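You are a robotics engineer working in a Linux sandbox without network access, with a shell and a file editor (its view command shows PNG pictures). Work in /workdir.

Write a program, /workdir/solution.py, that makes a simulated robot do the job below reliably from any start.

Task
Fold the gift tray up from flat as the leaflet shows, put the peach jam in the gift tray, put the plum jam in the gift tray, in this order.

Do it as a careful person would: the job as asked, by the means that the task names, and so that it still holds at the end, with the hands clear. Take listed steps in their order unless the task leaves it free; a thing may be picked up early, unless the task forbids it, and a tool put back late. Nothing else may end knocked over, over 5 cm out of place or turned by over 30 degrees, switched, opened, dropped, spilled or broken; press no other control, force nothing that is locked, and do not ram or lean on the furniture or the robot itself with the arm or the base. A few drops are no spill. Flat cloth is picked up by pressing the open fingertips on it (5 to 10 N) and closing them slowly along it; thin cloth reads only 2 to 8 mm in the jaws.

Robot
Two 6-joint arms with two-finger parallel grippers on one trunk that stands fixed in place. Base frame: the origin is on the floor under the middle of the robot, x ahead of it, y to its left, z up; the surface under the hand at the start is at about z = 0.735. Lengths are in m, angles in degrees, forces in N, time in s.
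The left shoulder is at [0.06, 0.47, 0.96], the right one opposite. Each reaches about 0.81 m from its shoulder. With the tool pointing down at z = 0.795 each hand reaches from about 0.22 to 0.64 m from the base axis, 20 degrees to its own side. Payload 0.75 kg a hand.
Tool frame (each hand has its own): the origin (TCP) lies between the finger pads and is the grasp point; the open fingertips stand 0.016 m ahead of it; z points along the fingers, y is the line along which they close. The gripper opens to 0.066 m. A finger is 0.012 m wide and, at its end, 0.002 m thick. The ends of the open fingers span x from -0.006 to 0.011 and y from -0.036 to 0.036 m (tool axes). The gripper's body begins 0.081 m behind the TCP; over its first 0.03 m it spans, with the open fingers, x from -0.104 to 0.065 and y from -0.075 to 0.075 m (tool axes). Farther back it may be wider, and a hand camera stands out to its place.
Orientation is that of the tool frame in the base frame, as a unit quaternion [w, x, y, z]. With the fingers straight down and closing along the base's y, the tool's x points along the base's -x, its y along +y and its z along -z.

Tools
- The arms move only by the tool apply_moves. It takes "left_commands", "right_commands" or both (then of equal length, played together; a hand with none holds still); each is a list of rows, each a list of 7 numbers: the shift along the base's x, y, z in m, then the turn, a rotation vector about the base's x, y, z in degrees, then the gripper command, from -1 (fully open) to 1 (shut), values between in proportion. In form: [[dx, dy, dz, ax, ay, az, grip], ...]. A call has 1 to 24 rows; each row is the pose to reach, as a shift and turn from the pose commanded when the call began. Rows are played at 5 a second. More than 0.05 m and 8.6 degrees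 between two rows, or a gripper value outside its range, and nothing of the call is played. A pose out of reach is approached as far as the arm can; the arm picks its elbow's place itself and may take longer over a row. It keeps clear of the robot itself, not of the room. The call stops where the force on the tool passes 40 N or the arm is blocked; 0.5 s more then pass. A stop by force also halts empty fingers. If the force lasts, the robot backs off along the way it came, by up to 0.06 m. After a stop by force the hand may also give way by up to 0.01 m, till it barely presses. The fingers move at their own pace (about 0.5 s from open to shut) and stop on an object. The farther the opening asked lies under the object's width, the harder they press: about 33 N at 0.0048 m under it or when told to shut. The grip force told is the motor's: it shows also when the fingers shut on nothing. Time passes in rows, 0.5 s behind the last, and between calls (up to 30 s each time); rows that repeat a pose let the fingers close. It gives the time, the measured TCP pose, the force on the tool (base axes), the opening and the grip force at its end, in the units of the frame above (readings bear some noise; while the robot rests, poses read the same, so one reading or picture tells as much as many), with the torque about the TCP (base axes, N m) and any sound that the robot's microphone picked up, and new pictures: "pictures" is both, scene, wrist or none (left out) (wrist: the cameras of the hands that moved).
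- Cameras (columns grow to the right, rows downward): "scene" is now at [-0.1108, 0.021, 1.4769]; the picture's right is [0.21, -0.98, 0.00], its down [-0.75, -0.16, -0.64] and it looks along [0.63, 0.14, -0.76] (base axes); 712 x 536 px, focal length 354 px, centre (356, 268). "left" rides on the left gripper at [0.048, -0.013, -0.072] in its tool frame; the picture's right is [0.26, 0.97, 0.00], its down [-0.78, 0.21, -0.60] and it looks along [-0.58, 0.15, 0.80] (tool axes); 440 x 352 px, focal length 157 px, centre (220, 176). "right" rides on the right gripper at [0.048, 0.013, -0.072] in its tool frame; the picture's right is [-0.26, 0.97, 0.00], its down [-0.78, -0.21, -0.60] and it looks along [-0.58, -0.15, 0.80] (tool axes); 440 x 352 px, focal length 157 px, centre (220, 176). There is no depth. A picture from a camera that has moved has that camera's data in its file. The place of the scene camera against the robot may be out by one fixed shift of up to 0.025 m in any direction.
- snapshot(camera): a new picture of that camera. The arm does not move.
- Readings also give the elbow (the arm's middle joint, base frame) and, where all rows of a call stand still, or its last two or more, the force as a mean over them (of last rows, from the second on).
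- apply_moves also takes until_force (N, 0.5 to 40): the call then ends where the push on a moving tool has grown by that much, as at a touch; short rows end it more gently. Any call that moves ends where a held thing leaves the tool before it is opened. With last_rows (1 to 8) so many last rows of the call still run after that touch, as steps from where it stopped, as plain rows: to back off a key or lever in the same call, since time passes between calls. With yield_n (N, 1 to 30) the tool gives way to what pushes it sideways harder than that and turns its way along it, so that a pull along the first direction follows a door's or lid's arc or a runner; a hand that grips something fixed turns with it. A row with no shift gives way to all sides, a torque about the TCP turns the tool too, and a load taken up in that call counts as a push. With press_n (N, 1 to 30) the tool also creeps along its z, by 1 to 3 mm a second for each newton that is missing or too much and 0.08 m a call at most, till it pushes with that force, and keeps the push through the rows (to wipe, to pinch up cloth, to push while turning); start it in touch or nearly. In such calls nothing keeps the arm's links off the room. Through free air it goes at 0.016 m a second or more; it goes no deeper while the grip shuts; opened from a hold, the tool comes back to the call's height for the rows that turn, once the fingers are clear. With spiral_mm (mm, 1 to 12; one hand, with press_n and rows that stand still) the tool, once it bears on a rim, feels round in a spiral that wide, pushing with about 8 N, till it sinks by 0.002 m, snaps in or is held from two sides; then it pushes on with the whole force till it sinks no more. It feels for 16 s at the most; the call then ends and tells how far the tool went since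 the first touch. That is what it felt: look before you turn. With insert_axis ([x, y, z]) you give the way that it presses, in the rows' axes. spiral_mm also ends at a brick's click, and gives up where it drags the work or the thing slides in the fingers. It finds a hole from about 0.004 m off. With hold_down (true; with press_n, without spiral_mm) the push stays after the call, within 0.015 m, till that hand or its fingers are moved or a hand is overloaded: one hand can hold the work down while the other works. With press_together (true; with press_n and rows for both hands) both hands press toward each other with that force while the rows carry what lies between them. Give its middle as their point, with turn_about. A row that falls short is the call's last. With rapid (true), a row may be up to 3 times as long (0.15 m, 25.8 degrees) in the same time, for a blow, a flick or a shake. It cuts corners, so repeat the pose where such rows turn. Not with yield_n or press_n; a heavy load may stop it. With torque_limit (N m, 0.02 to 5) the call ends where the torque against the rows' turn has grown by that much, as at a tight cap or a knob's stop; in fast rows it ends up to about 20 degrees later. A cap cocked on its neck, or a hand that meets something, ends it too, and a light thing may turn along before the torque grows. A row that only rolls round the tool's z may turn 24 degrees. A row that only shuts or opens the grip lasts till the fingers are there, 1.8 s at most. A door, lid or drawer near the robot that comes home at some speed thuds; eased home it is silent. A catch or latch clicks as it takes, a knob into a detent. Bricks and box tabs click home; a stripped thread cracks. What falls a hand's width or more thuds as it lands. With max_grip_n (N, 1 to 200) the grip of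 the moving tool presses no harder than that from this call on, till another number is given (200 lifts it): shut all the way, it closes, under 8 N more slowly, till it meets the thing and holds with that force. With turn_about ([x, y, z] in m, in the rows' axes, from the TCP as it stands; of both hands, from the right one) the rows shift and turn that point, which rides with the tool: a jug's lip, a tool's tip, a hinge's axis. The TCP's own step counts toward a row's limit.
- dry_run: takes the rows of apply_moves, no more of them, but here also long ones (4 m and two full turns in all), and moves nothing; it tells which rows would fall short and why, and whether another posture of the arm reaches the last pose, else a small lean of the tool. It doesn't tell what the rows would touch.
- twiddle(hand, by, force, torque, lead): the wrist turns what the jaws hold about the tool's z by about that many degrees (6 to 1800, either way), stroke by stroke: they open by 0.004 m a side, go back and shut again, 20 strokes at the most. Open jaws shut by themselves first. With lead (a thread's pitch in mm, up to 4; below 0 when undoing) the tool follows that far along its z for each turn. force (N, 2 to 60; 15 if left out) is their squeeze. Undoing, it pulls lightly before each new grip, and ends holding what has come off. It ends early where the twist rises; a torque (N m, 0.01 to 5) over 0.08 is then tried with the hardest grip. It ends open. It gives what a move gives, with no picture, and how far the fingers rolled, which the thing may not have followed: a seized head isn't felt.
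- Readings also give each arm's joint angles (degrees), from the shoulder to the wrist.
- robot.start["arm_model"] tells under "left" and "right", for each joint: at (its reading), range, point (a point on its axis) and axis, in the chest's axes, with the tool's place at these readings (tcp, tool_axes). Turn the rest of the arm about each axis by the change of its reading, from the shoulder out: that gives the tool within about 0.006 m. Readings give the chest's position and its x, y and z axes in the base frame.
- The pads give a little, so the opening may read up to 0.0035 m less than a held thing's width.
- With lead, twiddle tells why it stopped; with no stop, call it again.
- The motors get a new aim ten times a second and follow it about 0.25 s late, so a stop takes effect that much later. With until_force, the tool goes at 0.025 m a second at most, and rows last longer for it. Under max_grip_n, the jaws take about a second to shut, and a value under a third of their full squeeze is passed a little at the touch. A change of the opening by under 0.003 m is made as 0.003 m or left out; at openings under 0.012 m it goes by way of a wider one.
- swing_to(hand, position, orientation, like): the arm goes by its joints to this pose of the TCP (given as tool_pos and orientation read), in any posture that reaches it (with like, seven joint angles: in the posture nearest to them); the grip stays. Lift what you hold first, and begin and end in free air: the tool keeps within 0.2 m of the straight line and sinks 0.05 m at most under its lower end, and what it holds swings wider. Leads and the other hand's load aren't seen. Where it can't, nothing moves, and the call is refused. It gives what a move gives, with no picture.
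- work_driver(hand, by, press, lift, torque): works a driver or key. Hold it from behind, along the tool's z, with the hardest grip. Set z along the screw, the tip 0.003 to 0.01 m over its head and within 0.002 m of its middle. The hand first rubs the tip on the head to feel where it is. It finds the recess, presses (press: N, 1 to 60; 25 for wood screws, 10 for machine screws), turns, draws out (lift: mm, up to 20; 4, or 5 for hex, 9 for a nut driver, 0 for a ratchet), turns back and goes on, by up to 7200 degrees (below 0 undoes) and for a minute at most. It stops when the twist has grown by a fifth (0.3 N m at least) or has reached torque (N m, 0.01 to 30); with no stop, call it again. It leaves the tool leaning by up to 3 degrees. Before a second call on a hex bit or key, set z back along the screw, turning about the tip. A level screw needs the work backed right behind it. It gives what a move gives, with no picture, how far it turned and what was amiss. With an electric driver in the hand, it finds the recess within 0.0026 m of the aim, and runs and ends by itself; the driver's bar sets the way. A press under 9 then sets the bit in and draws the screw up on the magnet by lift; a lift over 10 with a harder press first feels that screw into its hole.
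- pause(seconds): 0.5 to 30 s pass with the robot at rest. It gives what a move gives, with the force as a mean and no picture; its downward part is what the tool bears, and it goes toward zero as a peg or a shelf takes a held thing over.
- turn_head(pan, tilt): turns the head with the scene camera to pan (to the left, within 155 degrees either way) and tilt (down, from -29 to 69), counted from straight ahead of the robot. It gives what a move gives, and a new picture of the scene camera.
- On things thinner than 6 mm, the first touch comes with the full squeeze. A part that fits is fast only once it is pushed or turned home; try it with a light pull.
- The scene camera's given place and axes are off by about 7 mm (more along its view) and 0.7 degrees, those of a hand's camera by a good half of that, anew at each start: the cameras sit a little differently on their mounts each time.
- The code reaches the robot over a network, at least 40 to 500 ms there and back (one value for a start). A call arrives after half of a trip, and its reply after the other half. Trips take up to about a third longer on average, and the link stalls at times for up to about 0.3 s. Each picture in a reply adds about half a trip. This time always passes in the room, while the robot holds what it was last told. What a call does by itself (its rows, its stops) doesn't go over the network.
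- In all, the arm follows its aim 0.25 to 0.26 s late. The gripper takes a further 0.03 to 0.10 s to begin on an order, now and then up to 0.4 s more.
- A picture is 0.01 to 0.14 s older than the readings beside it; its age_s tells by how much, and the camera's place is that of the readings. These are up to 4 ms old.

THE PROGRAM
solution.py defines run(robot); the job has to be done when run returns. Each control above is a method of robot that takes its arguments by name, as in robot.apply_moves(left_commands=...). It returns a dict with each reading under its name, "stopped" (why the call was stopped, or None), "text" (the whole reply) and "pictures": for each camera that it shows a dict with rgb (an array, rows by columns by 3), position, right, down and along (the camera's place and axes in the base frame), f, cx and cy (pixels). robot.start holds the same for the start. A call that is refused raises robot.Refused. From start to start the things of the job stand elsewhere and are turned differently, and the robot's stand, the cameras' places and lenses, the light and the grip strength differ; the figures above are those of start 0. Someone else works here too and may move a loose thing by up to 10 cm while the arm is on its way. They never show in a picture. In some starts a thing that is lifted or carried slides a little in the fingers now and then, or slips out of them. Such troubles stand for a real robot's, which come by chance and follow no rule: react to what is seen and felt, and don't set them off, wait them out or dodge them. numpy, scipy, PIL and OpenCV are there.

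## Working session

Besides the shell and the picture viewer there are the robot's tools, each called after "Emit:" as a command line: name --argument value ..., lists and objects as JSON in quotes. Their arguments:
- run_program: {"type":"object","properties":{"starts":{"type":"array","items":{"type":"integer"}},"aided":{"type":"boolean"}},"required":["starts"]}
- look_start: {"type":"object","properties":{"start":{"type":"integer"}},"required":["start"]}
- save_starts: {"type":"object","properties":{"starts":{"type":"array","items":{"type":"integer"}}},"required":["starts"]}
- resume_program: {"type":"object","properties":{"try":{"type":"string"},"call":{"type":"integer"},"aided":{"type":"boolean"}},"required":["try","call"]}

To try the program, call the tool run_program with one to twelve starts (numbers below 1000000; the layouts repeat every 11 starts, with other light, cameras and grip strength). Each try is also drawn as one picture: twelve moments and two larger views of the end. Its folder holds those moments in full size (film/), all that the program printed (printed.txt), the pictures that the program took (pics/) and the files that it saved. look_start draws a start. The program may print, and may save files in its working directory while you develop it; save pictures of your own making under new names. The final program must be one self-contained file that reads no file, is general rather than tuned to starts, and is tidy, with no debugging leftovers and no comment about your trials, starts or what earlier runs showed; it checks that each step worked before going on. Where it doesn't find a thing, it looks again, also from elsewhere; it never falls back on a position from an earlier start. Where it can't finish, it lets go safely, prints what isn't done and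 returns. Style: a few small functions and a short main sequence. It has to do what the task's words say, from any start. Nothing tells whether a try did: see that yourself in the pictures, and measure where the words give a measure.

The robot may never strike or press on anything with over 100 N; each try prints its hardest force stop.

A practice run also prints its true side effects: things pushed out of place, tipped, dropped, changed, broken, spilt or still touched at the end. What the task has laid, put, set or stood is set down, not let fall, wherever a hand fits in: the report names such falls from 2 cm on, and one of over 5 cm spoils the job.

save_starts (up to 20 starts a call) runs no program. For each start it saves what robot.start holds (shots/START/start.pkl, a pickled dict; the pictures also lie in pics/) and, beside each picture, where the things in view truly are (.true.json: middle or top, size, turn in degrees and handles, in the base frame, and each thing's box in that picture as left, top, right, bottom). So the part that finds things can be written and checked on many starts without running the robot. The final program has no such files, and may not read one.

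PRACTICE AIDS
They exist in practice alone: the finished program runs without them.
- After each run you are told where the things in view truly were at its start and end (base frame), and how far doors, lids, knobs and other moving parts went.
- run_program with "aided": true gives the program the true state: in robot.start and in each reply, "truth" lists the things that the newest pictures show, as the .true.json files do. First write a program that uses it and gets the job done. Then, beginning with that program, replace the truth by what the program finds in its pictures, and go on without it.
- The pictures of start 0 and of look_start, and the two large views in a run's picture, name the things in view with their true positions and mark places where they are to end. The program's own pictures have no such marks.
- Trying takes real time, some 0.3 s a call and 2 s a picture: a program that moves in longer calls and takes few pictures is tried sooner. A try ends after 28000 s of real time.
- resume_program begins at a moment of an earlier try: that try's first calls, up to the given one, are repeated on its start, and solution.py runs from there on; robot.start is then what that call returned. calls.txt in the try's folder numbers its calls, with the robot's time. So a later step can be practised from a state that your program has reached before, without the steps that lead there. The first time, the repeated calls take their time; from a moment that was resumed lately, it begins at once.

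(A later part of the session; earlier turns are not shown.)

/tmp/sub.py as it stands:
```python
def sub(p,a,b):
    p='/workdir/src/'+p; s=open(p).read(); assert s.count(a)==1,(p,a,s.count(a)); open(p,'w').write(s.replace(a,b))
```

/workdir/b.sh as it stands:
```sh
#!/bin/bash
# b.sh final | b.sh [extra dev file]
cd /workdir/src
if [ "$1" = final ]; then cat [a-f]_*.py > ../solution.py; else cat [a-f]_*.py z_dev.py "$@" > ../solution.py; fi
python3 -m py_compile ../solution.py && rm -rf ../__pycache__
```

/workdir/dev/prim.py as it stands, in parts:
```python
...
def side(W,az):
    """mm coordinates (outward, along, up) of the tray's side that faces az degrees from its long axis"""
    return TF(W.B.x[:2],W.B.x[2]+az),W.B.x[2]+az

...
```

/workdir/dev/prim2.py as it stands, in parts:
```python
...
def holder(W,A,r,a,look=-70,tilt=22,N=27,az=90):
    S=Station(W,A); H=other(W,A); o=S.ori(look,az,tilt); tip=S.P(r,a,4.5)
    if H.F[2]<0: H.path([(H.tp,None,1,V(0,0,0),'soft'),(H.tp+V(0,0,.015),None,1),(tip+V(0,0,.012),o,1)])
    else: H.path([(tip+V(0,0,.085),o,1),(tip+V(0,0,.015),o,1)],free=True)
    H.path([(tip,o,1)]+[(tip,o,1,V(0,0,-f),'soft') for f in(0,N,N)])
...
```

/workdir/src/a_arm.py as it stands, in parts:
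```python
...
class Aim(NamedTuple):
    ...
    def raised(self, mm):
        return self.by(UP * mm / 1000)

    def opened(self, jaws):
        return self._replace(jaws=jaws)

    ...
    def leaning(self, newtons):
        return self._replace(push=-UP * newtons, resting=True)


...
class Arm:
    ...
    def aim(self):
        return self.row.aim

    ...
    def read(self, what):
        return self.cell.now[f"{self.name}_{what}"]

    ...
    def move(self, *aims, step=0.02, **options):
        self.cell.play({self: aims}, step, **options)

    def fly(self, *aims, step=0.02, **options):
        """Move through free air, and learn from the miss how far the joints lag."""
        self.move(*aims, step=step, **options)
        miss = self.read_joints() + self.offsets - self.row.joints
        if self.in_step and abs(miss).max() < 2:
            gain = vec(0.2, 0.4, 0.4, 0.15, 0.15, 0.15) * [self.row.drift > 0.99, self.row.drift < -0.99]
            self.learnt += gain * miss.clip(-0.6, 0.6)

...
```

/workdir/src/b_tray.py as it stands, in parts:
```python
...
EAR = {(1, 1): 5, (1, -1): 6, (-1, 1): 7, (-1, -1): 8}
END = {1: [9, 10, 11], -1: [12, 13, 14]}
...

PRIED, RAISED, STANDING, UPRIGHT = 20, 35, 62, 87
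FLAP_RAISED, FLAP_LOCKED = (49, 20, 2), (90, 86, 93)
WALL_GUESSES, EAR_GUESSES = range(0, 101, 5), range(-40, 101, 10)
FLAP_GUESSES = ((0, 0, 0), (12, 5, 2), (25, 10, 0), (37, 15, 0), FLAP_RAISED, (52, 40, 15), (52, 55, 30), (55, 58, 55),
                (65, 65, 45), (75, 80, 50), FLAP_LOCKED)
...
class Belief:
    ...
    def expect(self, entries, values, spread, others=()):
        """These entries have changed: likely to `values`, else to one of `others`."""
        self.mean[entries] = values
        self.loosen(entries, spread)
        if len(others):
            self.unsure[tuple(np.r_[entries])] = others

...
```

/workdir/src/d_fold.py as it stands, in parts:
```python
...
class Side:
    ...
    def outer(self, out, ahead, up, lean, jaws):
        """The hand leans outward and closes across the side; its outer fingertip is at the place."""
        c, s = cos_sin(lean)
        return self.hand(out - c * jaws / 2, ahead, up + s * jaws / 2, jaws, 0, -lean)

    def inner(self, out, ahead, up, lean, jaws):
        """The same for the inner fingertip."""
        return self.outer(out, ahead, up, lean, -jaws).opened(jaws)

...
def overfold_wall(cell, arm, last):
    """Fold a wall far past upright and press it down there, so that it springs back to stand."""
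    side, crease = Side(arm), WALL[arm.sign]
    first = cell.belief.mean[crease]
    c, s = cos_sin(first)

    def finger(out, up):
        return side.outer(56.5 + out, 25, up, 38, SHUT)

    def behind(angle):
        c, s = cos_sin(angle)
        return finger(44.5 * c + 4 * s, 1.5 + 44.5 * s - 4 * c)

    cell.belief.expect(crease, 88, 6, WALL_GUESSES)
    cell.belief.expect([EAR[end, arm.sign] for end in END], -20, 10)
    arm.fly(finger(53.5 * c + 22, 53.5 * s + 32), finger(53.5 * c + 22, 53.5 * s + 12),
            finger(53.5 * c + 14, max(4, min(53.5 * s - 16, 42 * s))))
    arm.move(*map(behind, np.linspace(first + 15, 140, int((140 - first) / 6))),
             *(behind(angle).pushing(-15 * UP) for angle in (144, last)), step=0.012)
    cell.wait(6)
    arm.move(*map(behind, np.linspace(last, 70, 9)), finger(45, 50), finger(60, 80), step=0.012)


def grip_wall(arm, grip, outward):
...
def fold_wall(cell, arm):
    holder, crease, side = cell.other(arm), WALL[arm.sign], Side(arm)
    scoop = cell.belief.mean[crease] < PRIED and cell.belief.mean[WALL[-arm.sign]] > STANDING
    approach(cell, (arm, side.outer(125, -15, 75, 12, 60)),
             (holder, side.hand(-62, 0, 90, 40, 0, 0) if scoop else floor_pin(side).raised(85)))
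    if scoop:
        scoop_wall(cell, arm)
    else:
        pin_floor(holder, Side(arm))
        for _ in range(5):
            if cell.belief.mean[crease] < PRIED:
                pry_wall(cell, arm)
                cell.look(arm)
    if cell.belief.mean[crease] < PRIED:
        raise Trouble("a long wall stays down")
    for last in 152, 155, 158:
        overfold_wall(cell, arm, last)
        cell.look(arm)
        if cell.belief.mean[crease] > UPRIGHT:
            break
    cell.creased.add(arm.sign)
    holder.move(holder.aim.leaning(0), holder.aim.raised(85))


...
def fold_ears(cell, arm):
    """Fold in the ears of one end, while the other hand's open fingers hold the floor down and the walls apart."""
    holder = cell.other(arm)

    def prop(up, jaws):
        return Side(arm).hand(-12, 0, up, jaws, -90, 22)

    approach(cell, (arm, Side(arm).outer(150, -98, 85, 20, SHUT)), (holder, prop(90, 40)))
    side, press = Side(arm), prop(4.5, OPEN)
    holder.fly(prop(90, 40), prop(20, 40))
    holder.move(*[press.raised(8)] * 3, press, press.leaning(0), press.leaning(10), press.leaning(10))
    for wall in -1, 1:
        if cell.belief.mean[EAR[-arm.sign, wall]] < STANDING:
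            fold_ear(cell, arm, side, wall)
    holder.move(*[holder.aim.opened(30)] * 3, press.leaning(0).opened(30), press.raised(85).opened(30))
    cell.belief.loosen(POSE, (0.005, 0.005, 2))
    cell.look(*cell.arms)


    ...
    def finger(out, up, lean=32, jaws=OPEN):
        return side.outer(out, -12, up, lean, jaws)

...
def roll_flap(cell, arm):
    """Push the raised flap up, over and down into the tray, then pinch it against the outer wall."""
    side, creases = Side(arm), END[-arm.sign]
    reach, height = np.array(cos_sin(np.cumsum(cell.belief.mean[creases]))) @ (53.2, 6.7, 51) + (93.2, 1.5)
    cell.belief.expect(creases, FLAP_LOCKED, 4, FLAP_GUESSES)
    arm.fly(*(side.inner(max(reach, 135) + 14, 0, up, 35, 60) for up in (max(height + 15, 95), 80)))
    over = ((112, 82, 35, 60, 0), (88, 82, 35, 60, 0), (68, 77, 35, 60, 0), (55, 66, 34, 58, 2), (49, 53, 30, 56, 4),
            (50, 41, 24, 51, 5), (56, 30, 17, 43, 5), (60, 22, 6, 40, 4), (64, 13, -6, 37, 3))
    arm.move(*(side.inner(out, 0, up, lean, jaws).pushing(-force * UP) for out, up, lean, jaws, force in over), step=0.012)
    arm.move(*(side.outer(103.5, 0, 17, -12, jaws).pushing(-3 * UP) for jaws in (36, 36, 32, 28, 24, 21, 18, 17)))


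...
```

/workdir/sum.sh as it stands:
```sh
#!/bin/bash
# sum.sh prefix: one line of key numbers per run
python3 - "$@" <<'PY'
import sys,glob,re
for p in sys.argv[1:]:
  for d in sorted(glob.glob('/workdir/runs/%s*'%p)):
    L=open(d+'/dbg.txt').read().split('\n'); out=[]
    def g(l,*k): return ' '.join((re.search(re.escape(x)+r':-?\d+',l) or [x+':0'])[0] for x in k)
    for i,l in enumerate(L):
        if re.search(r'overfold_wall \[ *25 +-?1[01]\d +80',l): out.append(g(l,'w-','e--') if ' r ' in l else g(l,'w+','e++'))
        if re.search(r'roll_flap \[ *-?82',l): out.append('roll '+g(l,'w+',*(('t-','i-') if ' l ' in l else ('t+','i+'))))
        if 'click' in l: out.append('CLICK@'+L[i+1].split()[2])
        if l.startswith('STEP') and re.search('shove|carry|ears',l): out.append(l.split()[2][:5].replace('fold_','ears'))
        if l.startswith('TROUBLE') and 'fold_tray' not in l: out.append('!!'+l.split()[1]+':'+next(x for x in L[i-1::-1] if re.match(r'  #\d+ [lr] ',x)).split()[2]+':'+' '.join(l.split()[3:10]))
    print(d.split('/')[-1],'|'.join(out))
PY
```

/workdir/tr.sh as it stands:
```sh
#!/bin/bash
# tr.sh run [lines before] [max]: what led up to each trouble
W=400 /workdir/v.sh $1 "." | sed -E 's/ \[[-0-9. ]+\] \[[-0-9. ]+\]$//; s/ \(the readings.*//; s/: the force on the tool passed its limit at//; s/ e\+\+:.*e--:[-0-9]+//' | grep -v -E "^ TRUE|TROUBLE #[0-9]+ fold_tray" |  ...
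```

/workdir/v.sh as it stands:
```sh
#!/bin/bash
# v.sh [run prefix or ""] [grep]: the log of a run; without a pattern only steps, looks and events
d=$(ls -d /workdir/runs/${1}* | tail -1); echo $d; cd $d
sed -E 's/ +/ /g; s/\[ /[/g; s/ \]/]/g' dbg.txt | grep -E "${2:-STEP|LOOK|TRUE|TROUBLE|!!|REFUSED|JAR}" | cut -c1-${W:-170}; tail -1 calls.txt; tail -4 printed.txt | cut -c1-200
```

Emit:
run_program --starts '[101,102,107]' --aided true

```text
start 101: the program ran to its end; ended at 545 s after 278 calls; force stops 1, the hardest at 40 N; side effects: none; picture: runs/088_start101/film.png
truly, at the start (base frame, m): gift tray middle [0.418, -0.121, 0.736], turned 35.0 degrees; peach jam middle [0.396, 0.23, 0.782], turned -37.0 degrees; gift tray inside top [0.416, -0.118, 0.738], turned 35.0 degrees; plum jam middle [0.475, 0.308, 0.782], turned -57.0 degrees; small jam board middle [0.436, 0.269, 0.741], turned -45.0 degrees; gift tray back wall middle [0.37, -0.053, 0.736], turned to -0.0 degrees (shut 90.0, open 0.0); gift tray left back ear middle [0.278, -0.12, 0.736], turned to 0.0 degrees (shut 90.0, open 0.0); gift tray left outer wall middle [0.32, -0.19, 0.736], turned to 0.0 degrees (shut 90.0, open 0.0); gift tray left wall top middle [0.296, -0.207, 0.736], turned to -0.0 degrees (shut 90.0, open 0.0); gift tray right back ear middle [0.465, 0.012, 0.736], turned to -0.0 degrees (shut 90.0, open 0.0); gift tray left inner wall middle [0.272, -0.224, 0.736], turned to -0.0 degrees (shut 90.0, open 0.0); gift tray front wall middle [0.466, -0.189, 0.736], turned to -0.0 degrees (shut 90.0, open 0.0); gift tray left front ear middle [0.372, -0.254, 0.736], turned to -0.0 degrees (shut 90.0, open 0.0); gift tray right outer wall middle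 [0.516, -0.051, 0.736], turned to 0.0 degrees (shut 90.0, open 0.0); gift tray right wall top middle [0.541, -0.034, 0.736], turned to -0.0 degrees (shut 90.0, open 0.0); gift tray right front ear middle [0.559, -0.121, 0.736], turned to -0.0 degrees (shut 90.0, open 0.0)
truly, at the end (base frame, m): gift tray middle [0.344, -0.047, 0.736], turned -90.0 degrees; peach jam middle [0.343, -0.078, 0.773], turned -65.0 degrees; gift tray inside top [0.348, -0.047, 0.738], turned -90.0 degrees; plum jam middle [0.34, -0.003, 0.773], turned -95.0 degrees; small jam board middle [0.436, 0.269, 0.741], turned -45.0 degrees; gift tray right wall top middle [0.344, -0.137, 0.79], turned to 87.6 degrees (shut 90.0, open 0.0); gift tray right outer wall middle [0.344, -0.141, 0.763], turned to 89.5 degrees (shut 90.0, open 0.0); gift tray right inner wall middle [0.344, -0.133, 0.764], turned to 91.7 degrees (shut 90.0, open 0.0); gift tray right front ear middle [0.313, -0.137, 0.762], turned to 89.5 degrees (shut 90.0, open 0.0); gift tray left wall top middle [0.344, 0.043, 0.79], turned to 83.0 degrees (shut 90.0, open 0.0); gift tray back wall middle [0.401, -0.047, 0.763], turned to 89.4 degrees (shut 90.0, open 0.0); gift tray left outer wall middle [0.344, 0.047, 0.763], turned to 89.5 degrees (shut 90.0, open 0.0); gift tray front wall middle [0.288, -0.047, 0.763], turned to 90.1 degrees (shut 90.0, open 0.0); gift tray left inner wall middle [0.344, 0.039, 0.764], turned to 96.2 degrees (shut 90.0, open 0.0)
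truly, parts that move: gift tray back wall turns from 90 (shut) to 0 (open) degrees: -0 at the start, -0 to 146.7 on the way, 89.4 at the end; gift tray left back ear turns from 90 (shut) to 0 (open) degrees: 0 at the start, -27.9 to 143.8 on the way, 89.5 at the end; gift tray left outer wall turns from 90 (shut) to 0 (open) degrees: 0 at the start, 0 to 90.5 on the way, 89.5 at the end; gift tray left wall top turns from 90 (shut) to 0 (open) degrees: -0 at the start, -0 to 98.6 on the way, 83 at the end; gift tray right back ear turns from 90 (shut) to 0 (open) degrees: -0 at the start, -27.9 to 142.7 on the way, 89.5 at the end; gift tray left inner wall turns from 90 (shut) to 0 (open) degrees: -0 at the start, -0.1 to 109.1 on the way, 96.2 at the end; gift tray front wall turns from 90 (shut) to 0 (open) degrees: -0 at the start, -0 to 147.3 on the way, 90.1 at the end; gift tray left front ear turns from 90 (shut) to 0 (open) degrees: -0 at the start, -29.5 to 136.4 on the way, 89.5 at the end
Beginning anew: stopped in row 1 (left hand): the force on the tool passed its limit at 40 N (the readings are from after the stop); the commanded pose is now the measured one
All done.

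start 102: the program crashed; ended at 1250 s after 751 calls; force stops 8, the hardest at 40 N; side effects: none; picture: runs/088_start102/film.png
truly, at the start (base frame, m): gift tray middle [0.482, -0.06, 0.736], turned -79.0 degrees; peach jam middle [0.546, 0.294, 0.782], turned 128.0 degrees; gift tray inside top [0.486, -0.059, 0.738], turned -79.0 degrees; plum jam middle [0.451, 0.239, 0.782], turned 108.0 degrees; small jam board middle [0.499, 0.266, 0.741], turned 120.0 degrees; gift tray left inner wall middle [0.448, 0.116, 0.736], turned to -0.0 degrees (shut 90.0, open 0.0); gift tray left wall top middle [0.453, 0.087, 0.736], turned to -0.0 degrees (shut 90.0, open 0.0); gift tray left outer wall middle [0.459, 0.058, 0.736], turned to 0.0 degrees (shut 90.0, open 0.0); gift tray left front ear middle [0.38, 0.037, 0.736], turned to -0.0 degrees (shut 90.0, open 0.0); gift tray left back ear middle [0.54, 0.068, 0.736], turned to 0.0 degrees (shut 90.0, open 0.0); gift tray front wall middle [0.401, -0.076, 0.736], turned to -0.0 degrees (shut 90.0, open 0.0)
truly, at the end (base frame, m): gift tray middle [0.347, -0.1, 0.736], turned -90.0 degrees; peach jam middle [0.546, 0.294, 0.782], turned 128.0 degrees; gift tray inside top [0.351, -0.1, 0.738], turned -90.0 degrees; plum jam middle [0.451, 0.239, 0.782], turned 108.0 degrees; gift tray front wall middle [0.291, -0.099, 0.763], turned to 90.1 degrees (shut 90.0, open 0.0); gift tray right front ear middle [0.314, -0.194, 0.762], turned to 79.3 degrees (shut 90.0, open 0.0); gift tray left wall top middle [0.348, 0.029, 0.78], turned to 16.5 degrees (shut 90.0, open 0.0); gift tray left inner wall middle [0.348, 0.011, 0.8], turned to 72.8 degrees (shut 90.0, open 0.0); gift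 tray right outer wall middle [0.346, -0.22, 0.737], turned to 0.5 degrees (shut 90.0, open 0.0); gift tray right back ear middle [0.38, -0.194, 0.763], turned to 79.9 degrees (shut 90.0, open 0.0); gift tray left outer wall middle [0.348, 0.011, 0.757], turned to 49.6 degrees (shut 90.0, open 0.0); gift tray back wall middle [0.406, -0.1, 0.763], turned to 85.9 degrees (shut 90.0, open 0.0); gift tray right wall top middle [0.346, -0.25, 0.737], turned to 0.4 degrees (shut 90.0, open 0.0); gift tray left front ear middle [0.316, -0.008, 0.762], turned to 86.6 degrees (shut 90.0, open 0.0); gift tray right inner wall middle [0.346, -0.279, 0.738], turned to 0.4 degrees (shut 90.0, open 0.0); small jam board middle [0.499, 0.266, 0.741], turned 120.0 degrees
truly, parts that move: gift tray left inner wall turns from 90 (shut) to 0 (open) degrees: -0 at the start, -0 to 124.1 on the way, 72.8 at the end; gift tray left wall top turns from 90 (shut) to 0 (open) degrees: -0 at the start, -1.3 to 91.8 on the way, 16.5 at the end; gift tray left outer wall turns from 90 (shut) to 0 (open) degrees: 0 at the start, 0 to 90.8 on the way, 49.6 at the end; gift tray left front ear turns from 90 (shut) to 0 (open) degrees: -0 at the start, -68.2 to 139.1 on the way, 86.6 at the end; gift tray left back ear turns from 90 (shut) to 0 (open) degrees: 0 at the start, -26.3 to 140.3 on the way, 82.5 at the end; gift tray front wall turns from 90 (shut) to 0 (open) degrees: -0 at the start, -0 to 157.7 on the way, 90.1 at the end; gift tray right inner wall turns from 90 (shut) to 0 (open) degrees: -0 at the start, -0 to 0.5 on the way, 0.4 at the end; gift tray right front ear turns from 90 (shut) to 0 (open) degrees: -0 at the start, -68.2 to 138.1 on the way, 79.3 at the end
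pose is now the measured one
Beginning anew: stopped in row 6 (left hand): the force on the tool passed its limit at 40 N (the readings are from after the stop); the commanded pose is now the measured one
Beginning anew: stopped in row 6 (left hand): the force on the tool passed its limit at 40 N (the readings are from after the stop); the commanded pose is now the measured one
Beginning anew: stopped in row 7 (left hand): the arm was blocked; the commanded pose is now the measured one
Beginning anew: stopped in row 7 (left hand): the force on the tool passed its limit at 40 N (the readings are from after the stop); the commanded pose is now the measured one
Traceback (most recent call last):
  File "solution.py", line 1288, in run
    while job and attempt(cell, *job[0][1:]):
                  ~~~~~~~^^^^^^^^^^^^^^^^^^^
  File "solution.py", line 1272, in attempt
    task(cell, *arguments)
    ~~~~^^^^^^^^^^^^^^^^^^
  File "solution.py", line 1374, in wrapped
    try: return f(*a, **k)
                ~^^^^^^^^^
  File "solution.py", line 1112, in fold_tray
    step[0](cell, *step[1:])
    ~~~~~~~^^^^^^^^^^^^^^^^^
  File "solution.py", line 1374, in wrapped
    try: return f(*a, **k)
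                ~^^^^^^^^^
  File "solution.py", line 1051, in fold_end
    grip_wall(holder, side.over_wall(56.5 * wall, 25, SHUT), wall * heading(side.yaw))
    ~~~~~~~~~^^^^^^^^^^^^^^^^^^^^^^^^^^^^^^^^^^^^^^^^^^^^^^^^^^^^^^^^^^^^^^^^^^^^^^^^^
  File "solution.py", line 886, in grip_wall
    arm.fly(around.raised(65), around)
    ~~~~~~~^^^^^^^^^^^^^^^^^^^^^^^^^^^
  File "solution.py", line 231, in fly
    self.move(*aims, step=step, **options)
    ~~~~~~~~~^^^^^^^^^^^^^^^^^^^^^^^^^^^^^
  File "solution.py", line 227, in move
    self.cell.play({self: aims}, step, **options)
    ~~~~~~~~~~~~~~^^^^^^^^^^^^^^^^^^^^^^^^^^^^^^^
  File "solution.py", line 1340, in _play
    try: _play0(cell, aims, *a, **k)
         ~~~~~~^^^^^^^^^^^^^^^^^^^^^
  File "solution.py", line 650, in play
    reply = self.call("apply_moves", **{f"{arm.name}_commands": arm.commands(rows[arm][:24]) for arm in rows}, **options)
  File "solution.py", line 1332, in _call
    if _N[0] > 750: raise RuntimeError('call cap')
                    ^^^^^^^^^^^^^^^^^^^^^^^^^^^^^^
RuntimeError: call cap

start 107: the program ran to its end; ended at 578 s after 277 calls; force stops 0; side effects: none; picture: runs/088_start107/film.png
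truly, at the start (base frame, m): gift tray middle [0.451, -0.083, 0.736], turned 97.0 degrees; peach jam middle [0.389, 0.352, 0.782], turned -138.0 degrees; gift tray inside top [0.447, -0.084, 0.738], turned 97.0 degrees; plum jam middle [0.451, 0.261, 0.782], turned -158.0 degrees; gift tray back wall middle [0.369, -0.094, 0.736], turned to -0.0 degrees (shut 90.0, open 0.0); gift tray right back ear middle [0.355, 0.02, 0.736], turned to -0.0 degrees (shut 90.0, open 0.0); small jam board middle [0.42, 0.306, 0.741], turned -146.0 degrees; gift tray right inner wall middle [0.428, 0.095, 0.736], turned to -0.0 degrees (shut 90.0, open 0.0); gift tray right wall top middle [0.432, 0.066, 0.736], turned to -0.0 degrees (shut 90.0, open 0.0); gift tray left back ear middle [0.385, -0.207, 0.736], turned to 0.0 degrees (shut 90.0, open 0.0); gift tray right outer wall middle [0.436, 0.036, 0.736], turned to 0.0 degrees (shut 90.0, open 0.0); gift tray left outer wall middle [0.467, -0.202, 0.736], turned to 0.0 degrees (shut 90.0, open 0.0); gift tray right front ear middle [0.517, 0.041, 0.736], turned to -0.0 degrees (shut 90.0, open 0.0); gift tray left wall top middle [0.47, -0.232, 0.736], turned to -0.0 degrees (shut 90.0, open 0.0); gift tray front wall middle [0.534, -0.072, 0.736], turned to -0.0 degrees (shut 90.0, open 0.0); gift tray left inner wall middle [0.474, -0.261, 0.736], turned to -0.0 degrees (shut 90.0, open 0.0)
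truly, at the end (base frame, m): gift tray middle [0.339, -0.046, 0.736], turned 91.0 degrees; peach jam middle [0.341, -0.087, 0.773], turned 178.0 degrees; gift tray inside top [0.335, -0.046, 0.738], turned 91.0 degrees; plum jam middle [0.34, -0.009, 0.773], turned 170.0 degrees; small jam board middle [0.42, 0.307, 0.741], turned -146.0 degrees; gift tray left wall top middle [0.341, -0.136, 0.79], turned to 87.8 degrees (shut 90.0, open 0.0); gift tray left outer wall middle [0.341, -0.14, 0.763], turned to 89.5 degrees (shut 90.0, open 0.0); gift tray left inner wall middle [0.341, -0.132, 0.764], turned to 91.5 degrees (shut 90.0, open 0.0); gift tray left back ear middle [0.309, -0.137, 0.762], turned to 89.5 degrees (shut 90.0, open 0.0); gift tray right wall top middle [0.338, 0.044, 0.79], turned to 88.2 degrees (shut 90.0, open 0.0); gift tray front wall middle [0.396, -0.045, 0.763], turned to 89.4 degrees (shut 90.0, open 0.0); gift tray right outer wall middle [0.337, 0.048, 0.763], turned to 89.5 degrees (shut 90.0, open 0.0); gift tray back wall middle [0.283, -0.047, 0.763], turned to 90.1 degrees (shut 90.0, open 0.0); gift tray right inner wall middle [0.338, 0.04, 0.764], turned to 91.0 degrees (shut 90.0, open 0.0)
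truly, parts that move: gift tray back wall turns from 90 (shut) to 0 (open) degrees: -0 at the start, -0 to 155.1 on the way, 90.1 at the end; gift tray right back ear turns from 90 (shut) to 0 (open) degrees: -0 at the start, -59.7 to 136.2 on the way, 89.5 at the end; gift tray right inner wall turns from 90 (shut) to 0 (open) degrees: -0 at the start, -0 to 109.2 on the way, 91 at the end; gift tray right wall top turns from 90 (shut) to 0 (open) degrees: -0 at the start, -0.1 to 97.3 on the way, 88.2 at the end; gift tray left back ear turns from 90 (shut) to 0 (open) degrees: 0 at the start, -59.7 to 139.8 on the way, 89.5 at the end; gift tray right outer wall turns from 90 (shut) to 0 (open) degrees: 0 at the start, 0 to 90.5 on the way, 89.5 at the end; gift tray left outer wall turns from 90 (shut) to 0 (open) degrees: 0 at the start, 0 to 90.5 on the way, 89.5 at the end; gift tray right front ear turns from 90 (shut) to 0 (open) degrees: -0 at the start, -31.3 to 141.3 on the way, 89.5 at the end
All done.
```

```bash
cd /workdir; ./sum.sh 088
```

```text
088_start101 shove|w-:86 e--:-13|carry|w+:86 e++:-12|carry|ears|!!#133:fold_ears:stopped in row 1 (left hand): the|ears|roll w+:86 t-:99 i-:54|CLICK@seat_tabs|roll w+:88 t+:99 i+:56|CLICK@seat_tabs
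088_start102 shove|w-:87 e--:-17|w-:94 e--:-36|carry|w+:86 e++:-11|carry|ears|ears|roll w+:84 t-:92 i-:64|!!#228:roll_flap:stopped in row 13 (left hand): the|roll w+:86 t-:68 i-:93|roll w+:92 t-:0 i-:123|!!#302:press_ridge:stopped in row 12 (left hand): the|roll w+:92 t-:2 i-:115|!!#340:press_ridge:stopped in row 11 (left hand): the|roll w+:92 t-:4 i-:113|!!#379:press_ridge:stopped in row 10 (left hand): the|carry|roll w+:92 t-:2 i-:114|!!#429:press_ridge:stopped in row 6 (left hand): the|roll w+:92 t-:3 i-:114|!!#467:press_ridge:stopped in row 11 (left hand): the|roll w+:92 t-:0 i-:117|!!#506:press_ridge:stopped in row 6 (left hand): the|carry|roll w+:92 t-:4 i-:114|!!#556:press_ridge:stopped in row 9 (left hand): the|roll w+:92 t-:0 i-:121|!!#594:press_ridge:stopped in row 6 (left hand): the|carry|roll w+:92 t-:3 i-:114|!!#644:press_ridge:stopped in row 6 (left hand): the|roll w+:92 t-:0 i-:118|!!#682:press_ridge:stopped in row 7 (left hand): the|roll w+:92 t-:0 i-:116|!!#721:press_ridge:stopped in row 7 (left hand): the|carry
088_start107 shove|w-:86 e--:-12|w-:92 e--:-31|carry|w+:87 e++:-14|carry|ears|ears|roll w+:86 t-:97 i-:62|CLICK@seat_tabs|roll w+:88 t+:99 i+:55|CLICK@seat_tabs
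```

```bash
cd /workdir; ./tr.sh 088_start102 26 1 | cut -c1-130; W=200 ./v.sh 088_start102 "LOOK|TRUE" | sed -n '13,28p' | cut -c1-120;  ./tr.sh 088_start101 6 1
```

```text
 #200 l seat_tabs [-90 0 26] d [0 -1 0] F18 w8.4 hold [-2 1 13] | (332 -49 -91) w+:84 w-:91 o-:90 t-:70 i-:110
 #201 l seat_tabs [-90 0 26] d [0 -1 0] F18 w8.4 hold [-1 1 13] | (332 -49 -91) w+:84 w-:91 o-:90 t-:70 i-:110
 #202 l seat_tabs [-90 0 12] d [1 0 13] F33 w8.4 hold [-2 1 13] | (332 -49 -91) w+:84 w-:90 o-:90 t-:72 i-:108
 #203 l seat_tabs [-90 0 12] d [-1 -2 -5] F4 w24.5 hold [-2 0 13] | (332 -49 -91) w+:84 w-:90 o-:89 t-:72 i-:101
 #204 l press_ridge [-88 0 64] d [1 0 0] F6 w0.0 hold [-2 0 13] | (332 -50 -91) w+:84 w-:90 o-:51 t-:49 i-:65
 #205 l press_ridge [-88 0 81] d [0 0 1] F7 w0.0 hold [-2 0 13] | (332 -50 -91) w+:85 w-:90 o-:50 t-:46 i-:65
 #206 l fold_end [-152 -12 98] d [0 1 1] F13 w39.9 hold [-1 1 12] | (332 -50 -91) w+:85 w-:90 o-:50 t-:46 i-:65
 #207 r release_wall [31 -57 25] d [0 -1 -1] F4 w33.9 | (332 -50 -91) w+:85 w-:90 o-:50 t-:46 i-:65
 #208 r release_wall [31 -57 90] d [1 0 0] F7 w33.9 | (332 -50 -91) w+:85 w-:90 o-:50 t-:46 i-:65
 LOOK #211 slr pts 331 agr 0.94 (332 -49 -90) w+:84 w-:91 o-:50 t-:59 i-:55
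STEP #211 fold_end left
 #212 l approach [-194 -12 92] d [0 1 1] F6 w66.1 | (332 -50 -91) w+:85 w-:90 o-:50 t-:46 i-:65
 #213 r approach [30 -62 90] d [1 -1 -1] F5 w39.9 | (332 -50 -91) w+:85 w-:90 o-:50 t-:46 i-:65
 LOOK #216 slr pts 365 agr 0.95 (332 -49 -91) w+:84 w-:91 o-:50 t-:59 i-:54
 #217 r grip_wall [30 62 25] d [0 0 -1] F5 w39.9 | (332 -50 -91) w+:85 w-:90 o-:50 t-:46 i-:65
 #218 r grip_wall [30 57 25] d [0 1 2] F8 w1.8 | (334 -49 -91) w+:88 w-:90 o-:50 t-:46 i-:65
 #219 r release_wall [30 57 25] d [0 1 2] F7 w33.9 | (334 -49 -91) w+:86 w-:90 o-:50 t-:46 i-:65
 #220 r release_wall [30 57 90] d [0 0 -1] F7 w33.9 | (334 -49 -91) w+:86 w-:90 o-:50 t-:46 i-:65
 #221 r grip_wall [30 -62 25] d [-1 0 -1] F5 w39.9 | (334 -49 -91) w+:86 w-:90 o-:50 t-:46 i-:65
 #222 r grip_wall [30 -57 25] d [1 1 -2] F10 w1.8 | (334 -49 -91) w+:86 w-:90 o-:50 t-:46 i-:65
 #223 l fold_end [-194 0 98] d [0 1 1] F10 w59.8 | (334 -48 -91) w+:86 w-:90 o-:50 t-:46 i-:65
 #224 r slide_tray [30 -57 25] d [0 1 -2] F12 w1.8 | (334 -48 -91) w+:86 w-:90 o-:50 t-:46 i-:65
 LOOK #226 sl pts 249 agr 0.94 (334 -47 -91) w+:85 w-:91 o-:50 t-:59 i-:54
 #227 l roll_flap [-174 0 63] d [-2 0 0] F5 w59.8 hold [3 -1 13] | (334 -48 -91) w+:86 w-:90 o-:50 t-:46 i-:65
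 #228 !! stopped in row 13 (left hand) 40 N
 #228 l roll_flap [-66 5 71] d [0 0 0] F9 w55.6 | (336 -50 -92) w+:84 w-:90 o-:91 t-:46 i-:65
TROUBLE #228 fold_end stopped in row 13 (left hand) 40 N
 TRUE (435 -82 -4) w-:37
 LOOK #66 sr pts 303 agr 0.93 (433 -81 -4) w-:86 e+-:-20 e--:-18 [1.2 0.9 4.1] [1.5 1.4 0.8]
 TRUE (435 -82 -4) w-:87 e+-:-17 e--:-17
 LOOK #72 sr pts 293 agr 0.94 (434 -81 -4) w-:94 e+-:-36 e--:-38 [1.2 0.9 4.1] [1.5 1.4 0.8]
 TRUE (435 -83 -4) w-:94 e+-:-36 e--:-36
 LOOK #77 sr pts 298 agr 0.96 (434 -82 -4) w-:93 e+-:-36 e--:-38 [1.2 0.9 4.1] [1.4 1.5 0.9]
 TRUE (436 -83 -4) w-:94 e+-:-36 e--:-36
 LOOK #84 sr pts 270 agr 0.96 (408 -93 -0) w-:92 e+-:-36 e--:-37 [1.2 0.8 4.1] [1.1 0.8 1.7]
 TRUE (409 -94 -1) w-:89 e+-:-36 e--:-36
 LOOK #89 slr pts 404 agr 0.97 (409 -92 -1) w-:91 e+-:-36 e--:-37 [0.8 0.7 4.] [1. 1.1 1.5]
 TRUE (409 -94 -1) w-:89 e+-:-36 e--:-36
 LOOK #104 sl pts 287 agr 0.97 (413 -98 -1) w+:26 w-:78 e+-:-35 e--:-37 [0.8 0.7 4.] [1. 1. 1.4]
 TRUE (413 -100 -2) w+:25 w-:79 e+-:-31 e--:-32
 LOOK #111 sl pts 182 agr 0.94 (413 -100 -3) w+:88 w-:78 e++:-20 e+-:-35 e-+:-20 e--:-36 [0.8 0.7 4.] [1. 1. 1.4]
 TRUE (414 -102 -3) w+:86 w-:79 e++:-11 e+-:-31 e-+:-11 e--:-33
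 LOOK #116 sr pts 229 agr 0.95 (412 -100 -3) w+:89 w-:79 e++:-20 e+-:-35 e-+:-20 e--:-36 [0.8 0.6 4.] [0.8 1.3 1.3]
 #128 r fold_ear [113 -23 75] d [2 0 -1] F8 w0.0 hold [-1 0 15] | (348 -98 -90) w+:84 w-:84
 #129 r fold_ear [130 99 30] d [1 -1 0] F6 w0.0 hold [-2 0 15] | (348 -98 -90) w+:84 w-:84
 #130 r fold_ear [64 25 25] d [1 1 0] F12 w0.0 hold [-2 1 15] | (348 -98 -90) w+:81 w-:84
 #132 r fold_ear [113 23 75] d [2 0 -2] F8 w0.0 hold [-1 0 14] | (348 -98 -90) w+:78 w-:84
 #133 !! stopped in row 1 (left hand) 40 N
 #133 l fold_ears [-11 3 9] d [0 0 0] F4 w38.2 | (345 -98 -90) w+:78 w-:83
TROUBLE #133 fold_ears stopped in row 1 (left hand) 40 N
```

```bash
cd /workdir; cat > /tmp/ed.py <<'EOF'
exec(open('/tmp/sub.py').read())
sub('d_fold.py','''    for last in 152, 155, 158:''','''    for last in 155, 156, 158:''')
sub('d_fold.py','''finger(45, 50), finger(60, 80), step=0.012)
''','''finger(45, 50), finger(60, 80), step=0.012)
    arm.fly(side.outer(135, -15, 85, 20, 60))
''')
sub('d_fold.py','''    cell.belief.expect(crease, 88, 6, WALL_GUESSES)
    cell.belief.expect([EAR[end, arm.sign] for end in END], -20, 10)
''','''    cell.belief.expect(crease, 88, 6, WALL_GUESSES)
    cell.belief.expect([EAR[end, arm.sign] for end in END], -22, 12)
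''')
sub('b_tray.py','20, 35, 62, 87','20, 35, 62, 89')
sub('d_fold.py','''    holder.move(*[holder.aim.opened(30)] * 3, press.leaning(0).opened(30), press.raised(85).opened(30))
''','''    holder.move(press.leaning(0), *[press.raised(6)] * 2, *[press.raised(6).opened(30)] * 3, press.raised(85).opened(30))
''')
sub('d_fold.py','''    cell.belief.expect(creases, FLAP_LOCKED, 4, FLAP_GUESSES)
    arm.fly(*(side.inner(max(reach, 135) + 14, 0, up, 35, 60) for up in (max(height + 15, 95), 80)))
    over = ((112, 82, 35, 60, 0), (88, 82, 35, 60, 0), (68, 77, 35, 60, 0), (55, 66, 34, 58, 2), (49, 53, 30, 56, 4),
''','''    level = 82 if cell.belief.mean[creases[2]] < 25 else 70
    cell.belief.expect(creases, FLAP_LOCKED, 4, FLAP_GUESSES)
    arm.fly(*(side.inner(max(reach, 135) + 14, 0, up, 35, 60) for up in (max(height + 15, 95), level - 2)))
    over = ((112, level, 35, 60, 0), (88, level, 35, 60, 0), (68, min(level, 77), 35, 60, 0), (55, 66, 34, 58, 2), (49, 53, 30, 56, 4),
''')
EOF
python3 /tmp/ed.py && ./b.sh
```

```text
(no output)
```

Emit:
run_program --starts '[102,106,108,109]' --aided true

```text
start 102: the program ran to its end; ended at 566 s after 312 calls; force stops 1, the hardest at 40 N; side effects: none; picture: runs/089_start102/film.png
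truly, at the start (base frame, m): gift tray middle [0.482, -0.06, 0.736], turned -79.0 degrees; peach jam middle [0.546, 0.294, 0.782], turned 128.0 degrees; gift tray inside top [0.486, -0.059, 0.738], turned -79.0 degrees; plum jam middle [0.451, 0.239, 0.782], turned 108.0 degrees; small jam board middle [0.499, 0.266, 0.741], turned 120.0 degrees; gift tray left inner wall middle [0.448, 0.116, 0.736], turned to -0.0 degrees (shut 90.0, open 0.0); gift tray left wall top middle [0.453, 0.087, 0.736], turned to -0.0 degrees (shut 90.0, open 0.0); gift tray left outer wall middle [0.459, 0.058, 0.736], turned to 0.0 degrees (shut 90.0, open 0.0); gift tray left front ear middle [0.38, 0.037, 0.736], turned to -0.0 degrees (shut 90.0, open 0.0); gift tray left back ear middle [0.54, 0.068, 0.736], turned to 0.0 degrees (shut 90.0, open 0.0); gift tray front wall middle [0.401, -0.076, 0.736], turned to -0.0 degrees (shut 90.0, open 0.0)
truly, at the end (base frame, m): gift tray middle [0.354, -0.047, 0.736], turned -90.0 degrees; peach jam middle [0.353, -0.081, 0.773], turned 86.0 degrees; gift tray inside top [0.358, -0.047, 0.738], turned -90.0 degrees; plum jam middle [0.352, -0.005, 0.773], turned 80.0 degrees; small jam board middle [0.499, 0.266, 0.741], turned 120.0 degrees; gift tray right wall top middle [0.354, -0.137, 0.79], turned to 88.1 degrees (shut 90.0, open 0.0); gift tray right outer wall middle [0.354, -0.14, 0.763], turned to 89.5 degrees (shut 90.0, open 0.0); gift tray right inner wall middle [0.354, -0.133, 0.764], turned to 91.2 degrees (shut 90.0, open 0.0); gift tray right front ear middle [0.322, -0.137, 0.761], turned to 89.5 degrees (shut 90.0, open 0.0); gift tray left wall top middle [0.355, 0.044, 0.79], turned to 87.9 degrees (shut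 90.0, open 0.0); gift tray left outer wall middle [0.355, 0.047, 0.763], turned to 89.5 degrees (shut 90.0, open 0.0); gift tray left inner wall middle [0.355, 0.04, 0.764], turned to 91.3 degrees (shut 90.0, open 0.0); gift tray back wall middle [0.411, -0.047, 0.763], turned to 89.4 degrees (shut 90.0, open 0.0); gift tray front wall middle [0.298, -0.046, 0.763], turned to 90.3 degrees (shut 90.0, open 0.0)
truly, parts that move: gift tray left inner wall turns from 90 (shut) to 0 (open) degrees: -0 at the start, -0 to 109.4 on the way, 91.3 at the end; gift tray left wall top turns from 90 (shut) to 0 (open) degrees: -0 at the start, -0.1 to 99.2 on the way, 87.9 at the end; gift tray left outer wall turns from 90 (shut) to 0 (open) degrees: 0 at the start, 0 to 90.5 on the way, 89.5 at the end; gift tray left front ear turns from 90 (shut) to 0 (open) degrees: -0 at the start, -65.2 to 140.7 on the way, 89.5 at the end; gift tray left back ear turns from 90 (shut) to 0 (open) degrees: 0 at the start, -66.9 to 145.8 on the way, 89.5 at the end; gift tray front wall turns from 90 (shut) to 0 (open) degrees: -0 at the start, -0 to 156.8 on the way, 90.3 at the end; gift tray right inner wall turns from 90 (shut) to 0 (open) degrees: -0 at the start, -0 to 109.6 on the way, 91.2 at the end; gift tray right front ear turns from 90 (shut) to 0 (open) degrees: -0 at the start, -65.2 to 138.1 on the way, 89.5 at the end
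Beginning anew: stopped in row 4 (left hand): the force on the tool passed its limit at 40 N (the readings are from after the stop); the commanded pose is now the measured one
All done.

start 106: the program ran to its end; ended at 603 s after 332 calls; force stops 2, the hardest at 40 N; side effects: none; picture: runs/089_start106/film.png
truly, at the start (base frame, m): gift tray middle [0.42, -0.04, 0.736], turned 162.0 degrees; peach jam middle [0.447, 0.326, 0.782], turned -121.0 degrees; gift tray inside top [0.419, -0.044, 0.738], turned 162.0 degrees; plum jam middle [0.532, 0.256, 0.782], turned -141.0 degrees; gift tray right outer wall middle [0.306, -0.003, 0.736], turned to 0.0 degrees (shut 90.0, open 0.0); gift tray right back ear middle [0.286, -0.082, 0.736], turned to -0.0 degrees (shut 90.0, open 0.0); gift tray right wall top middle [0.278, 0.007, 0.736], turned to -0.0 degrees (shut 90.0, open 0.0); gift tray back wall middle [0.394, -0.119, 0.736], turned to -0.0 degrees (shut 90.0, open 0.0); small jam board middle [0.49, 0.291, 0.741], turned -129.0 degrees; gift tray right front ear middle [0.337, 0.073, 0.736], turned to -0.0 degrees (shut 90.0, open 0.0); gift tray right inner wall middle [0.25, 0.016, 0.736], turned to -0.0 degrees (shut 90.0, open 0.0); gift tray front wall middle [0.447, 0.039, 0.736], turned to -0.0 degrees (shut 90.0, open 0.0); gift tray left outer wall middle [0.534, -0.078, 0.736], turned to 0.0 degrees (shut 90.0, open 0.0); gift tray left back ear middle [0.503, -0.154, 0.736], turned to 0.0 degrees (shut 90.0, open 0.0); gift tray left front ear middle [0.555, 0.001, 0.736], turned to -0.0 degrees (shut 90.0, open 0.0); gift tray left wall top middle [0.562, -0.088, 0.736], turned to -0.0 degrees (shut 90.0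, open 0.0)
truly, at the end (base frame, m): gift tray middle [0.352, -0.042, 0.736], turned 87.0 degrees; peach jam middle [0.345, -0.072, 0.773], turned -163.0 degrees; gift tray inside top [0.348, -0.042, 0.738], turned 87.0 degrees; plum jam middle [0.349, 0.001, 0.773], turned -175.0 degrees; small jam board middle [0.49, 0.291, 0.741], turned -129.0 degrees; gift tray left wall top middle [0.348, -0.132, 0.79], turned to 88.3 degrees (shut 90.0, open 0.0); gift tray left outer wall middle [0.348, -0.135, 0.763], turned to 89.5 degrees (shut 90.0, open 0.0); gift tray left inner wall middle [0.349, -0.128, 0.764], turned to 90.9 degrees (shut 90.0, open 0.0); gift tray left back ear middle [0.317, -0.13, 0.762], turned to 89.5 degrees (shut 90.0, open 0.0); gift tray right wall top middle [0.357, 0.049, 0.79], turned to 88.6 degrees (shut 90.0, open 0.0); gift tray right outer wall middle [0.357, 0.052, 0.763], turned to 89.4 degrees (shut 90.0, open 0.0); gift tray right back ear middle [0.278, 0.061, 0.762], turned to -67.2 degrees (shut 90.0, open 0.0); gift tray right inner wall middle [0.356, 0.045, 0.764], turned to 90.7 degrees (shut 90.0, open 0.0); gift tray front wall middle [0.409, -0.044, 0.763], turned to 89.3 degrees (shut 90.0, open 0.0); gift tray back wall middle [0.296, -0.039, 0.763], turned to 89.8 degrees (shut 90.0, open 0.0)
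truly, parts that move: gift tray right outer wall turns from 90 (shut) to 0 (open) degrees: 0 at the start, 0 to 89.9 on the way, 89.4 at the end; gift tray right back ear turns from 90 (shut) to 0 (open) degrees: -0 at the start, -73.5 to -0 on the way, -67.2 at the end; gift tray right wall top turns from 90 (shut) to 0 (open) degrees: -0 at the start, -0 to 95.2 on the way, 88.6 at the end; gift tray back wall turns from 90 (shut) to 0 (open) degrees: -0 at the start, -0 to 158.7 on the way, 89.8 at the end; gift tray right front ear turns from 90 (shut) to 0 (open) degrees: -0 at the start, -70.3 to 134.3 on the way, 89.5 at the end; gift tray right inner wall turns from 90 (shut) to 0 (open) degrees: -0 at the start, -0 to 110.1 on the way, 90.7 at the end; gift tray front wall turns from 90 (shut) to 0 (open) degrees: -0 at the start, -0 to 158.3 on the way, 89.3 at the end; gift tray left outer wall turns from 90 (shut) to 0 (open) degrees: 0 at the start, 0 to 90.5 on the way, 89.5 at the end
Beginning anew: stopped in row 3 (right hand): the force on the tool passed its limit at 40 N (the readings are from after the stop); the commanded pose is now the measured one
Beginning anew: stopped in row 5 (left hand): the force on the tool passed its limit at 40 N (the readings are from after the stop); the commanded pose is now the measured one
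All done.

start 108: the program ran to its end; ended at 545 s after 276 calls; force stops 0; side effects: none; picture: runs/089_start108/film.png
truly, at the start (base frame, m): gift tray middle [0.451, -0.143, 0.736], turned -86.0 degrees; peach jam middle [0.42, 0.232, 0.782], turned -79.0 degrees; gift tray inside top [0.455, -0.143, 0.738], turned -86.0 degrees; plum jam middle [0.529, 0.239, 0.782], turned -99.0 degrees; gift tray front wall middle [0.368, -0.148, 0.736], turned to -0.0 degrees (shut 90.0, open 0.0); gift tray right front ear middle [0.377, -0.263, 0.736], turned to -0.0 degrees (shut 90.0, open 0.0); gift tray right outer wall middle [0.459, -0.263, 0.736], turned to 0.0 degrees (shut 90.0, open 0.0); gift tray right wall top middle [0.46, -0.293, 0.736], turned to -0.0 degrees (shut 90.0, open 0.0); gift tray left front ear middle [0.363, -0.034, 0.736], turned to -0.0 degrees (shut 90.0, open 0.0); gift tray right inner wall middle [0.462, -0.322, 0.736], turned to -0.0 degrees (shut 90.0, open 0.0); gift tray back wall middle [0.534, -0.138, 0.736], turned to -0.0 degrees (shut 90.0, open 0.0); gift tray left outer wall middle [0.444, -0.023, 0.736], turned to 0.0 degrees (shut 90.0, open 0.0); gift tray right back ear middle [0.54, -0.253, 0.736], turned to -0.0 degrees (shut 90.0, open 0.0); gift tray left wall top middle [0.442, 0.006, 0.736], turned to -0.0 degrees (shut 90.0, open 0.0); gift tray left back ear middle [0.526, -0.024, 0.736], turned to 0.0 degrees (shut 90.0, open 0.0); gift tray left inner wall middle [0.44, 0.036, 0.736], turned to -0.0 degrees (shut 90.0, open 0.0)
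truly, at the end (base frame, m): gift tray middle [0.353, -0.05, 0.736], turned -90.0 degrees; peach jam middle [0.351, -0.086, 0.773], turned -108.0 degrees; gift tray inside top [0.357, -0.05, 0.738], turned -90.0 degrees; plum jam middle [0.354, -0.011, 0.773], turned -131.0 degrees; small jam board middle [0.474, 0.235, 0.741], turned -87.0 degrees; gift tray right wall top middle [0.353, -0.14, 0.79], turned to 88.0 degrees (shut 90.0, open 0.0); gift tray right outer wall middle [0.353, -0.143, 0.763], turned to 89.5 degrees (shut 90.0, open 0.0); gift tray right inner wall middle [0.353, -0.136, 0.764], turned to 91.2 degrees (shut 90.0, open 0.0); gift tray right front ear middle [0.321, -0.14, 0.762], turned to 89.5 degrees (shut 90.0, open 0.0); gift tray left wall top middle [0.354, 0.041, 0.79], turned to 87.2 degrees (shut 90.0, open 0.0); gift tray left outer wall middle [0.354, 0.044, 0.763], turned to 89.5 degrees (shut 90.0, open 0.0); gift tray back wall middle [0.41, -0.05, 0.763], turned to 89.4 degrees (shut 90.0, open 0.0); gift tray left inner wall middle [0.354, 0.037, 0.764], turned to 92.0 degrees (shut 90.0, open 0.0); gift tray front wall middle [0.297, -0.049, 0.763], turned to 89.8 degrees (shut 90.0, open 0.0)
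truly, parts that move: gift tray front wall turns from 90 (shut) to 0 (open) degrees: -0 at the start, -0 to 152 on the way, 89.8 at the end; gift tray right front ear turns from 90 (shut) to 0 (open) degrees: -0 at the start, -48.7 to 138.2 on the way, 89.5 at the end; gift tray right outer wall turns from 90 (shut) to 0 (open) degrees: 0 at the start, 0 to 90.5 on the way, 89.5 at the end; gift tray right wall top turns from 90 (shut) to 0 (open) degrees: -0 at the start, -0 to 99.3 on the way, 88 at the end; gift tray left front ear turns from 90 (shut) to 0 (open) degrees: -0 at the start, -48.7 to 137.6 on the way, 89.5 at the end; gift tray right inner wall turns from 90 (shut) to 0 (open) degrees: -0 at the start, -0 to 108.8 on the way, 91.2 at the end; gift tray back wall turns from 90 (shut) to 0 (open) degrees: -0 at the start, -0 to 158.6 on the way, 89.4 at the end; gift tray left outer wall turns from 90 (shut) to 0 (open) degrees: 0 at the start, -0.1 to 90.5 on the way, 89.5 at the end
All done.

start 109: the program ran to its end; ended at 619 s after 307 calls; force stops 2, the hardest at 40 N; side effects: none; picture: runs/089_start109/film.png
truly, at the start (base frame, m): gift tray middle [0.462, -0.069, 0.736], turned -54.0 degrees; peach jam middle [0.392, 0.224, 0.782], turned -37.0 degrees; gift tray inside top [0.465, -0.067, 0.738], turned -54.0 degrees; plum jam middle [0.469, 0.303, 0.782], turned -57.0 degrees; gift tray front wall middle [0.395, -0.118, 0.736], turned to -0.0 degrees (shut 90.0, open 0.0); gift tray left front ear middle [0.328, -0.024, 0.736], turned to -0.0 degrees (shut 90.0, open 0.0); gift tray left outer wall middle [0.391, 0.028, 0.736], turned to 0.0 degrees (shut 90.0, open 0.0); gift tray right front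 ear middle [0.463, -0.21, 0.736], turned to -0.0 degrees (shut 90.0, open 0.0); gift tray left wall top middle [0.374, 0.052, 0.736], turned to -0.0 degrees (shut 90.0, open 0.0); small jam board middle [0.431, 0.263, 0.741], turned -45.0 degrees; gift tray left inner wall middle [0.357, 0.076, 0.736], turned to -0.0 degrees (shut 90.0, open 0.0); gift tray right outer wall middle [0.532, -0.166, 0.736], turned to 0.0 degrees (shut 90.0, open 0.0); gift tray back wall middle [0.529, -0.02, 0.736], turned to -0.0 degrees (shut 90.0, open 0.0); gift tray left back ear middle [0.461, 0.072, 0.736], turned to 0.0 degrees (shut 90.0, open 0.0); gift tray right wall top middle [0.55, -0.19, 0.736], turned to -0.0 degrees (shut 90.0, open 0.0); gift tray right inner wall middle [0.567, -0.214, 0.736], turned to -0.0 degrees (shut 90.0, open 0.0)
truly, at the end (base frame, m): gift tray middle [0.35, -0.052, 0.736], turned -89.0 degrees; peach jam middle [0.354, -0.093, 0.773], turned -62.0 degrees; gift tray inside top [0.354, -0.052, 0.738], turned -89.0 degrees; plum jam middle [0.349, -0.012, 0.773], turned -93.0 degrees; small jam board middle [0.431, 0.263, 0.741], turned -45.0 degrees; gift tray right wall top middle [0.351, -0.142, 0.79], turned to 87.5 degrees (shut 90.0, open 0.0); gift tray right outer wall middle [0.351, -0.145, 0.763], turned to 89.5 degrees (shut 90.0, open 0.0); gift tray right inner wall middle [0.351, -0.138, 0.764], turned to 91.7 degrees (shut 90.0, open 0.0); gift tray right front ear middle [0.319, -0.142, 0.762], turned to 89.5 degrees (shut 90.0, open 0.0); gift tray left wall top middle [0.349, 0.038, 0.79], turned to 87.1 degrees (shut 90.0, open 0.0); gift tray back wall middle [0.407, -0.051, 0.763], turned to 89.4 degrees (shut 90.0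, open 0.0); gift tray front wall middle [0.293, -0.052, 0.763], turned to 89.9 degrees (shut 90.0, open 0.0); gift tray left outer wall middle [0.349, 0.042, 0.763], turned to 89.5 degrees (shut 90.0, open 0.0); gift tray left inner wall middle [0.349, 0.034, 0.764], turned to 92.1 degrees (shut 90.0, open 0.0)
truly, parts that move: gift tray front wall turns from 90 (shut) to 0 (open) degrees: -0 at the start, -0 to 154.2 on the way, 89.9 at the end; gift tray left front ear turns from 90 (shut) to 0 (open) degrees: -0 at the start, -56.6 to 139.1 on the way, 89.5 at the end; gift tray left outer wall turns from 90 (shut) to 0 (open) degrees: 0 at the start, 0 to 90.5 on the way, 89.5 at the end; gift tray right front ear turns from 90 (shut) to 0 (open) degrees: -0 at the start, -56.6 to 135.4 on the way, 89.5 at the end; gift tray left wall top turns from 90 (shut) to 0 (open) degrees: -0 at the start, -0.2 to 99.4 on the way, 87.1 at the end; gift tray left inner wall turns from 90 (shut) to 0 (open) degrees: -0 at the start, -0 to 109.6 on the way, 92.1 at the end; gift tray right outer wall turns from 90 (shut) to 0 (open) degrees: 0 at the start, 0 to 90.5 on the way, 89.5 at the end; gift tray back wall turns from 90 (shut) to 0 (open) degrees: -0 at the start, -0 to 157.2 on the way, 89.4 at the end
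Beginning anew: stopped in row 7 (right hand): the force on the tool passed its limit at 40 N (the readings are from after the stop); the commanded pose is now the measured one
Beginning anew: stopped in row 2 (left hand): the force on the tool passed its limit at 40 N (the readings are from after the stop); the commanded pose is now the measured one
All done.
```

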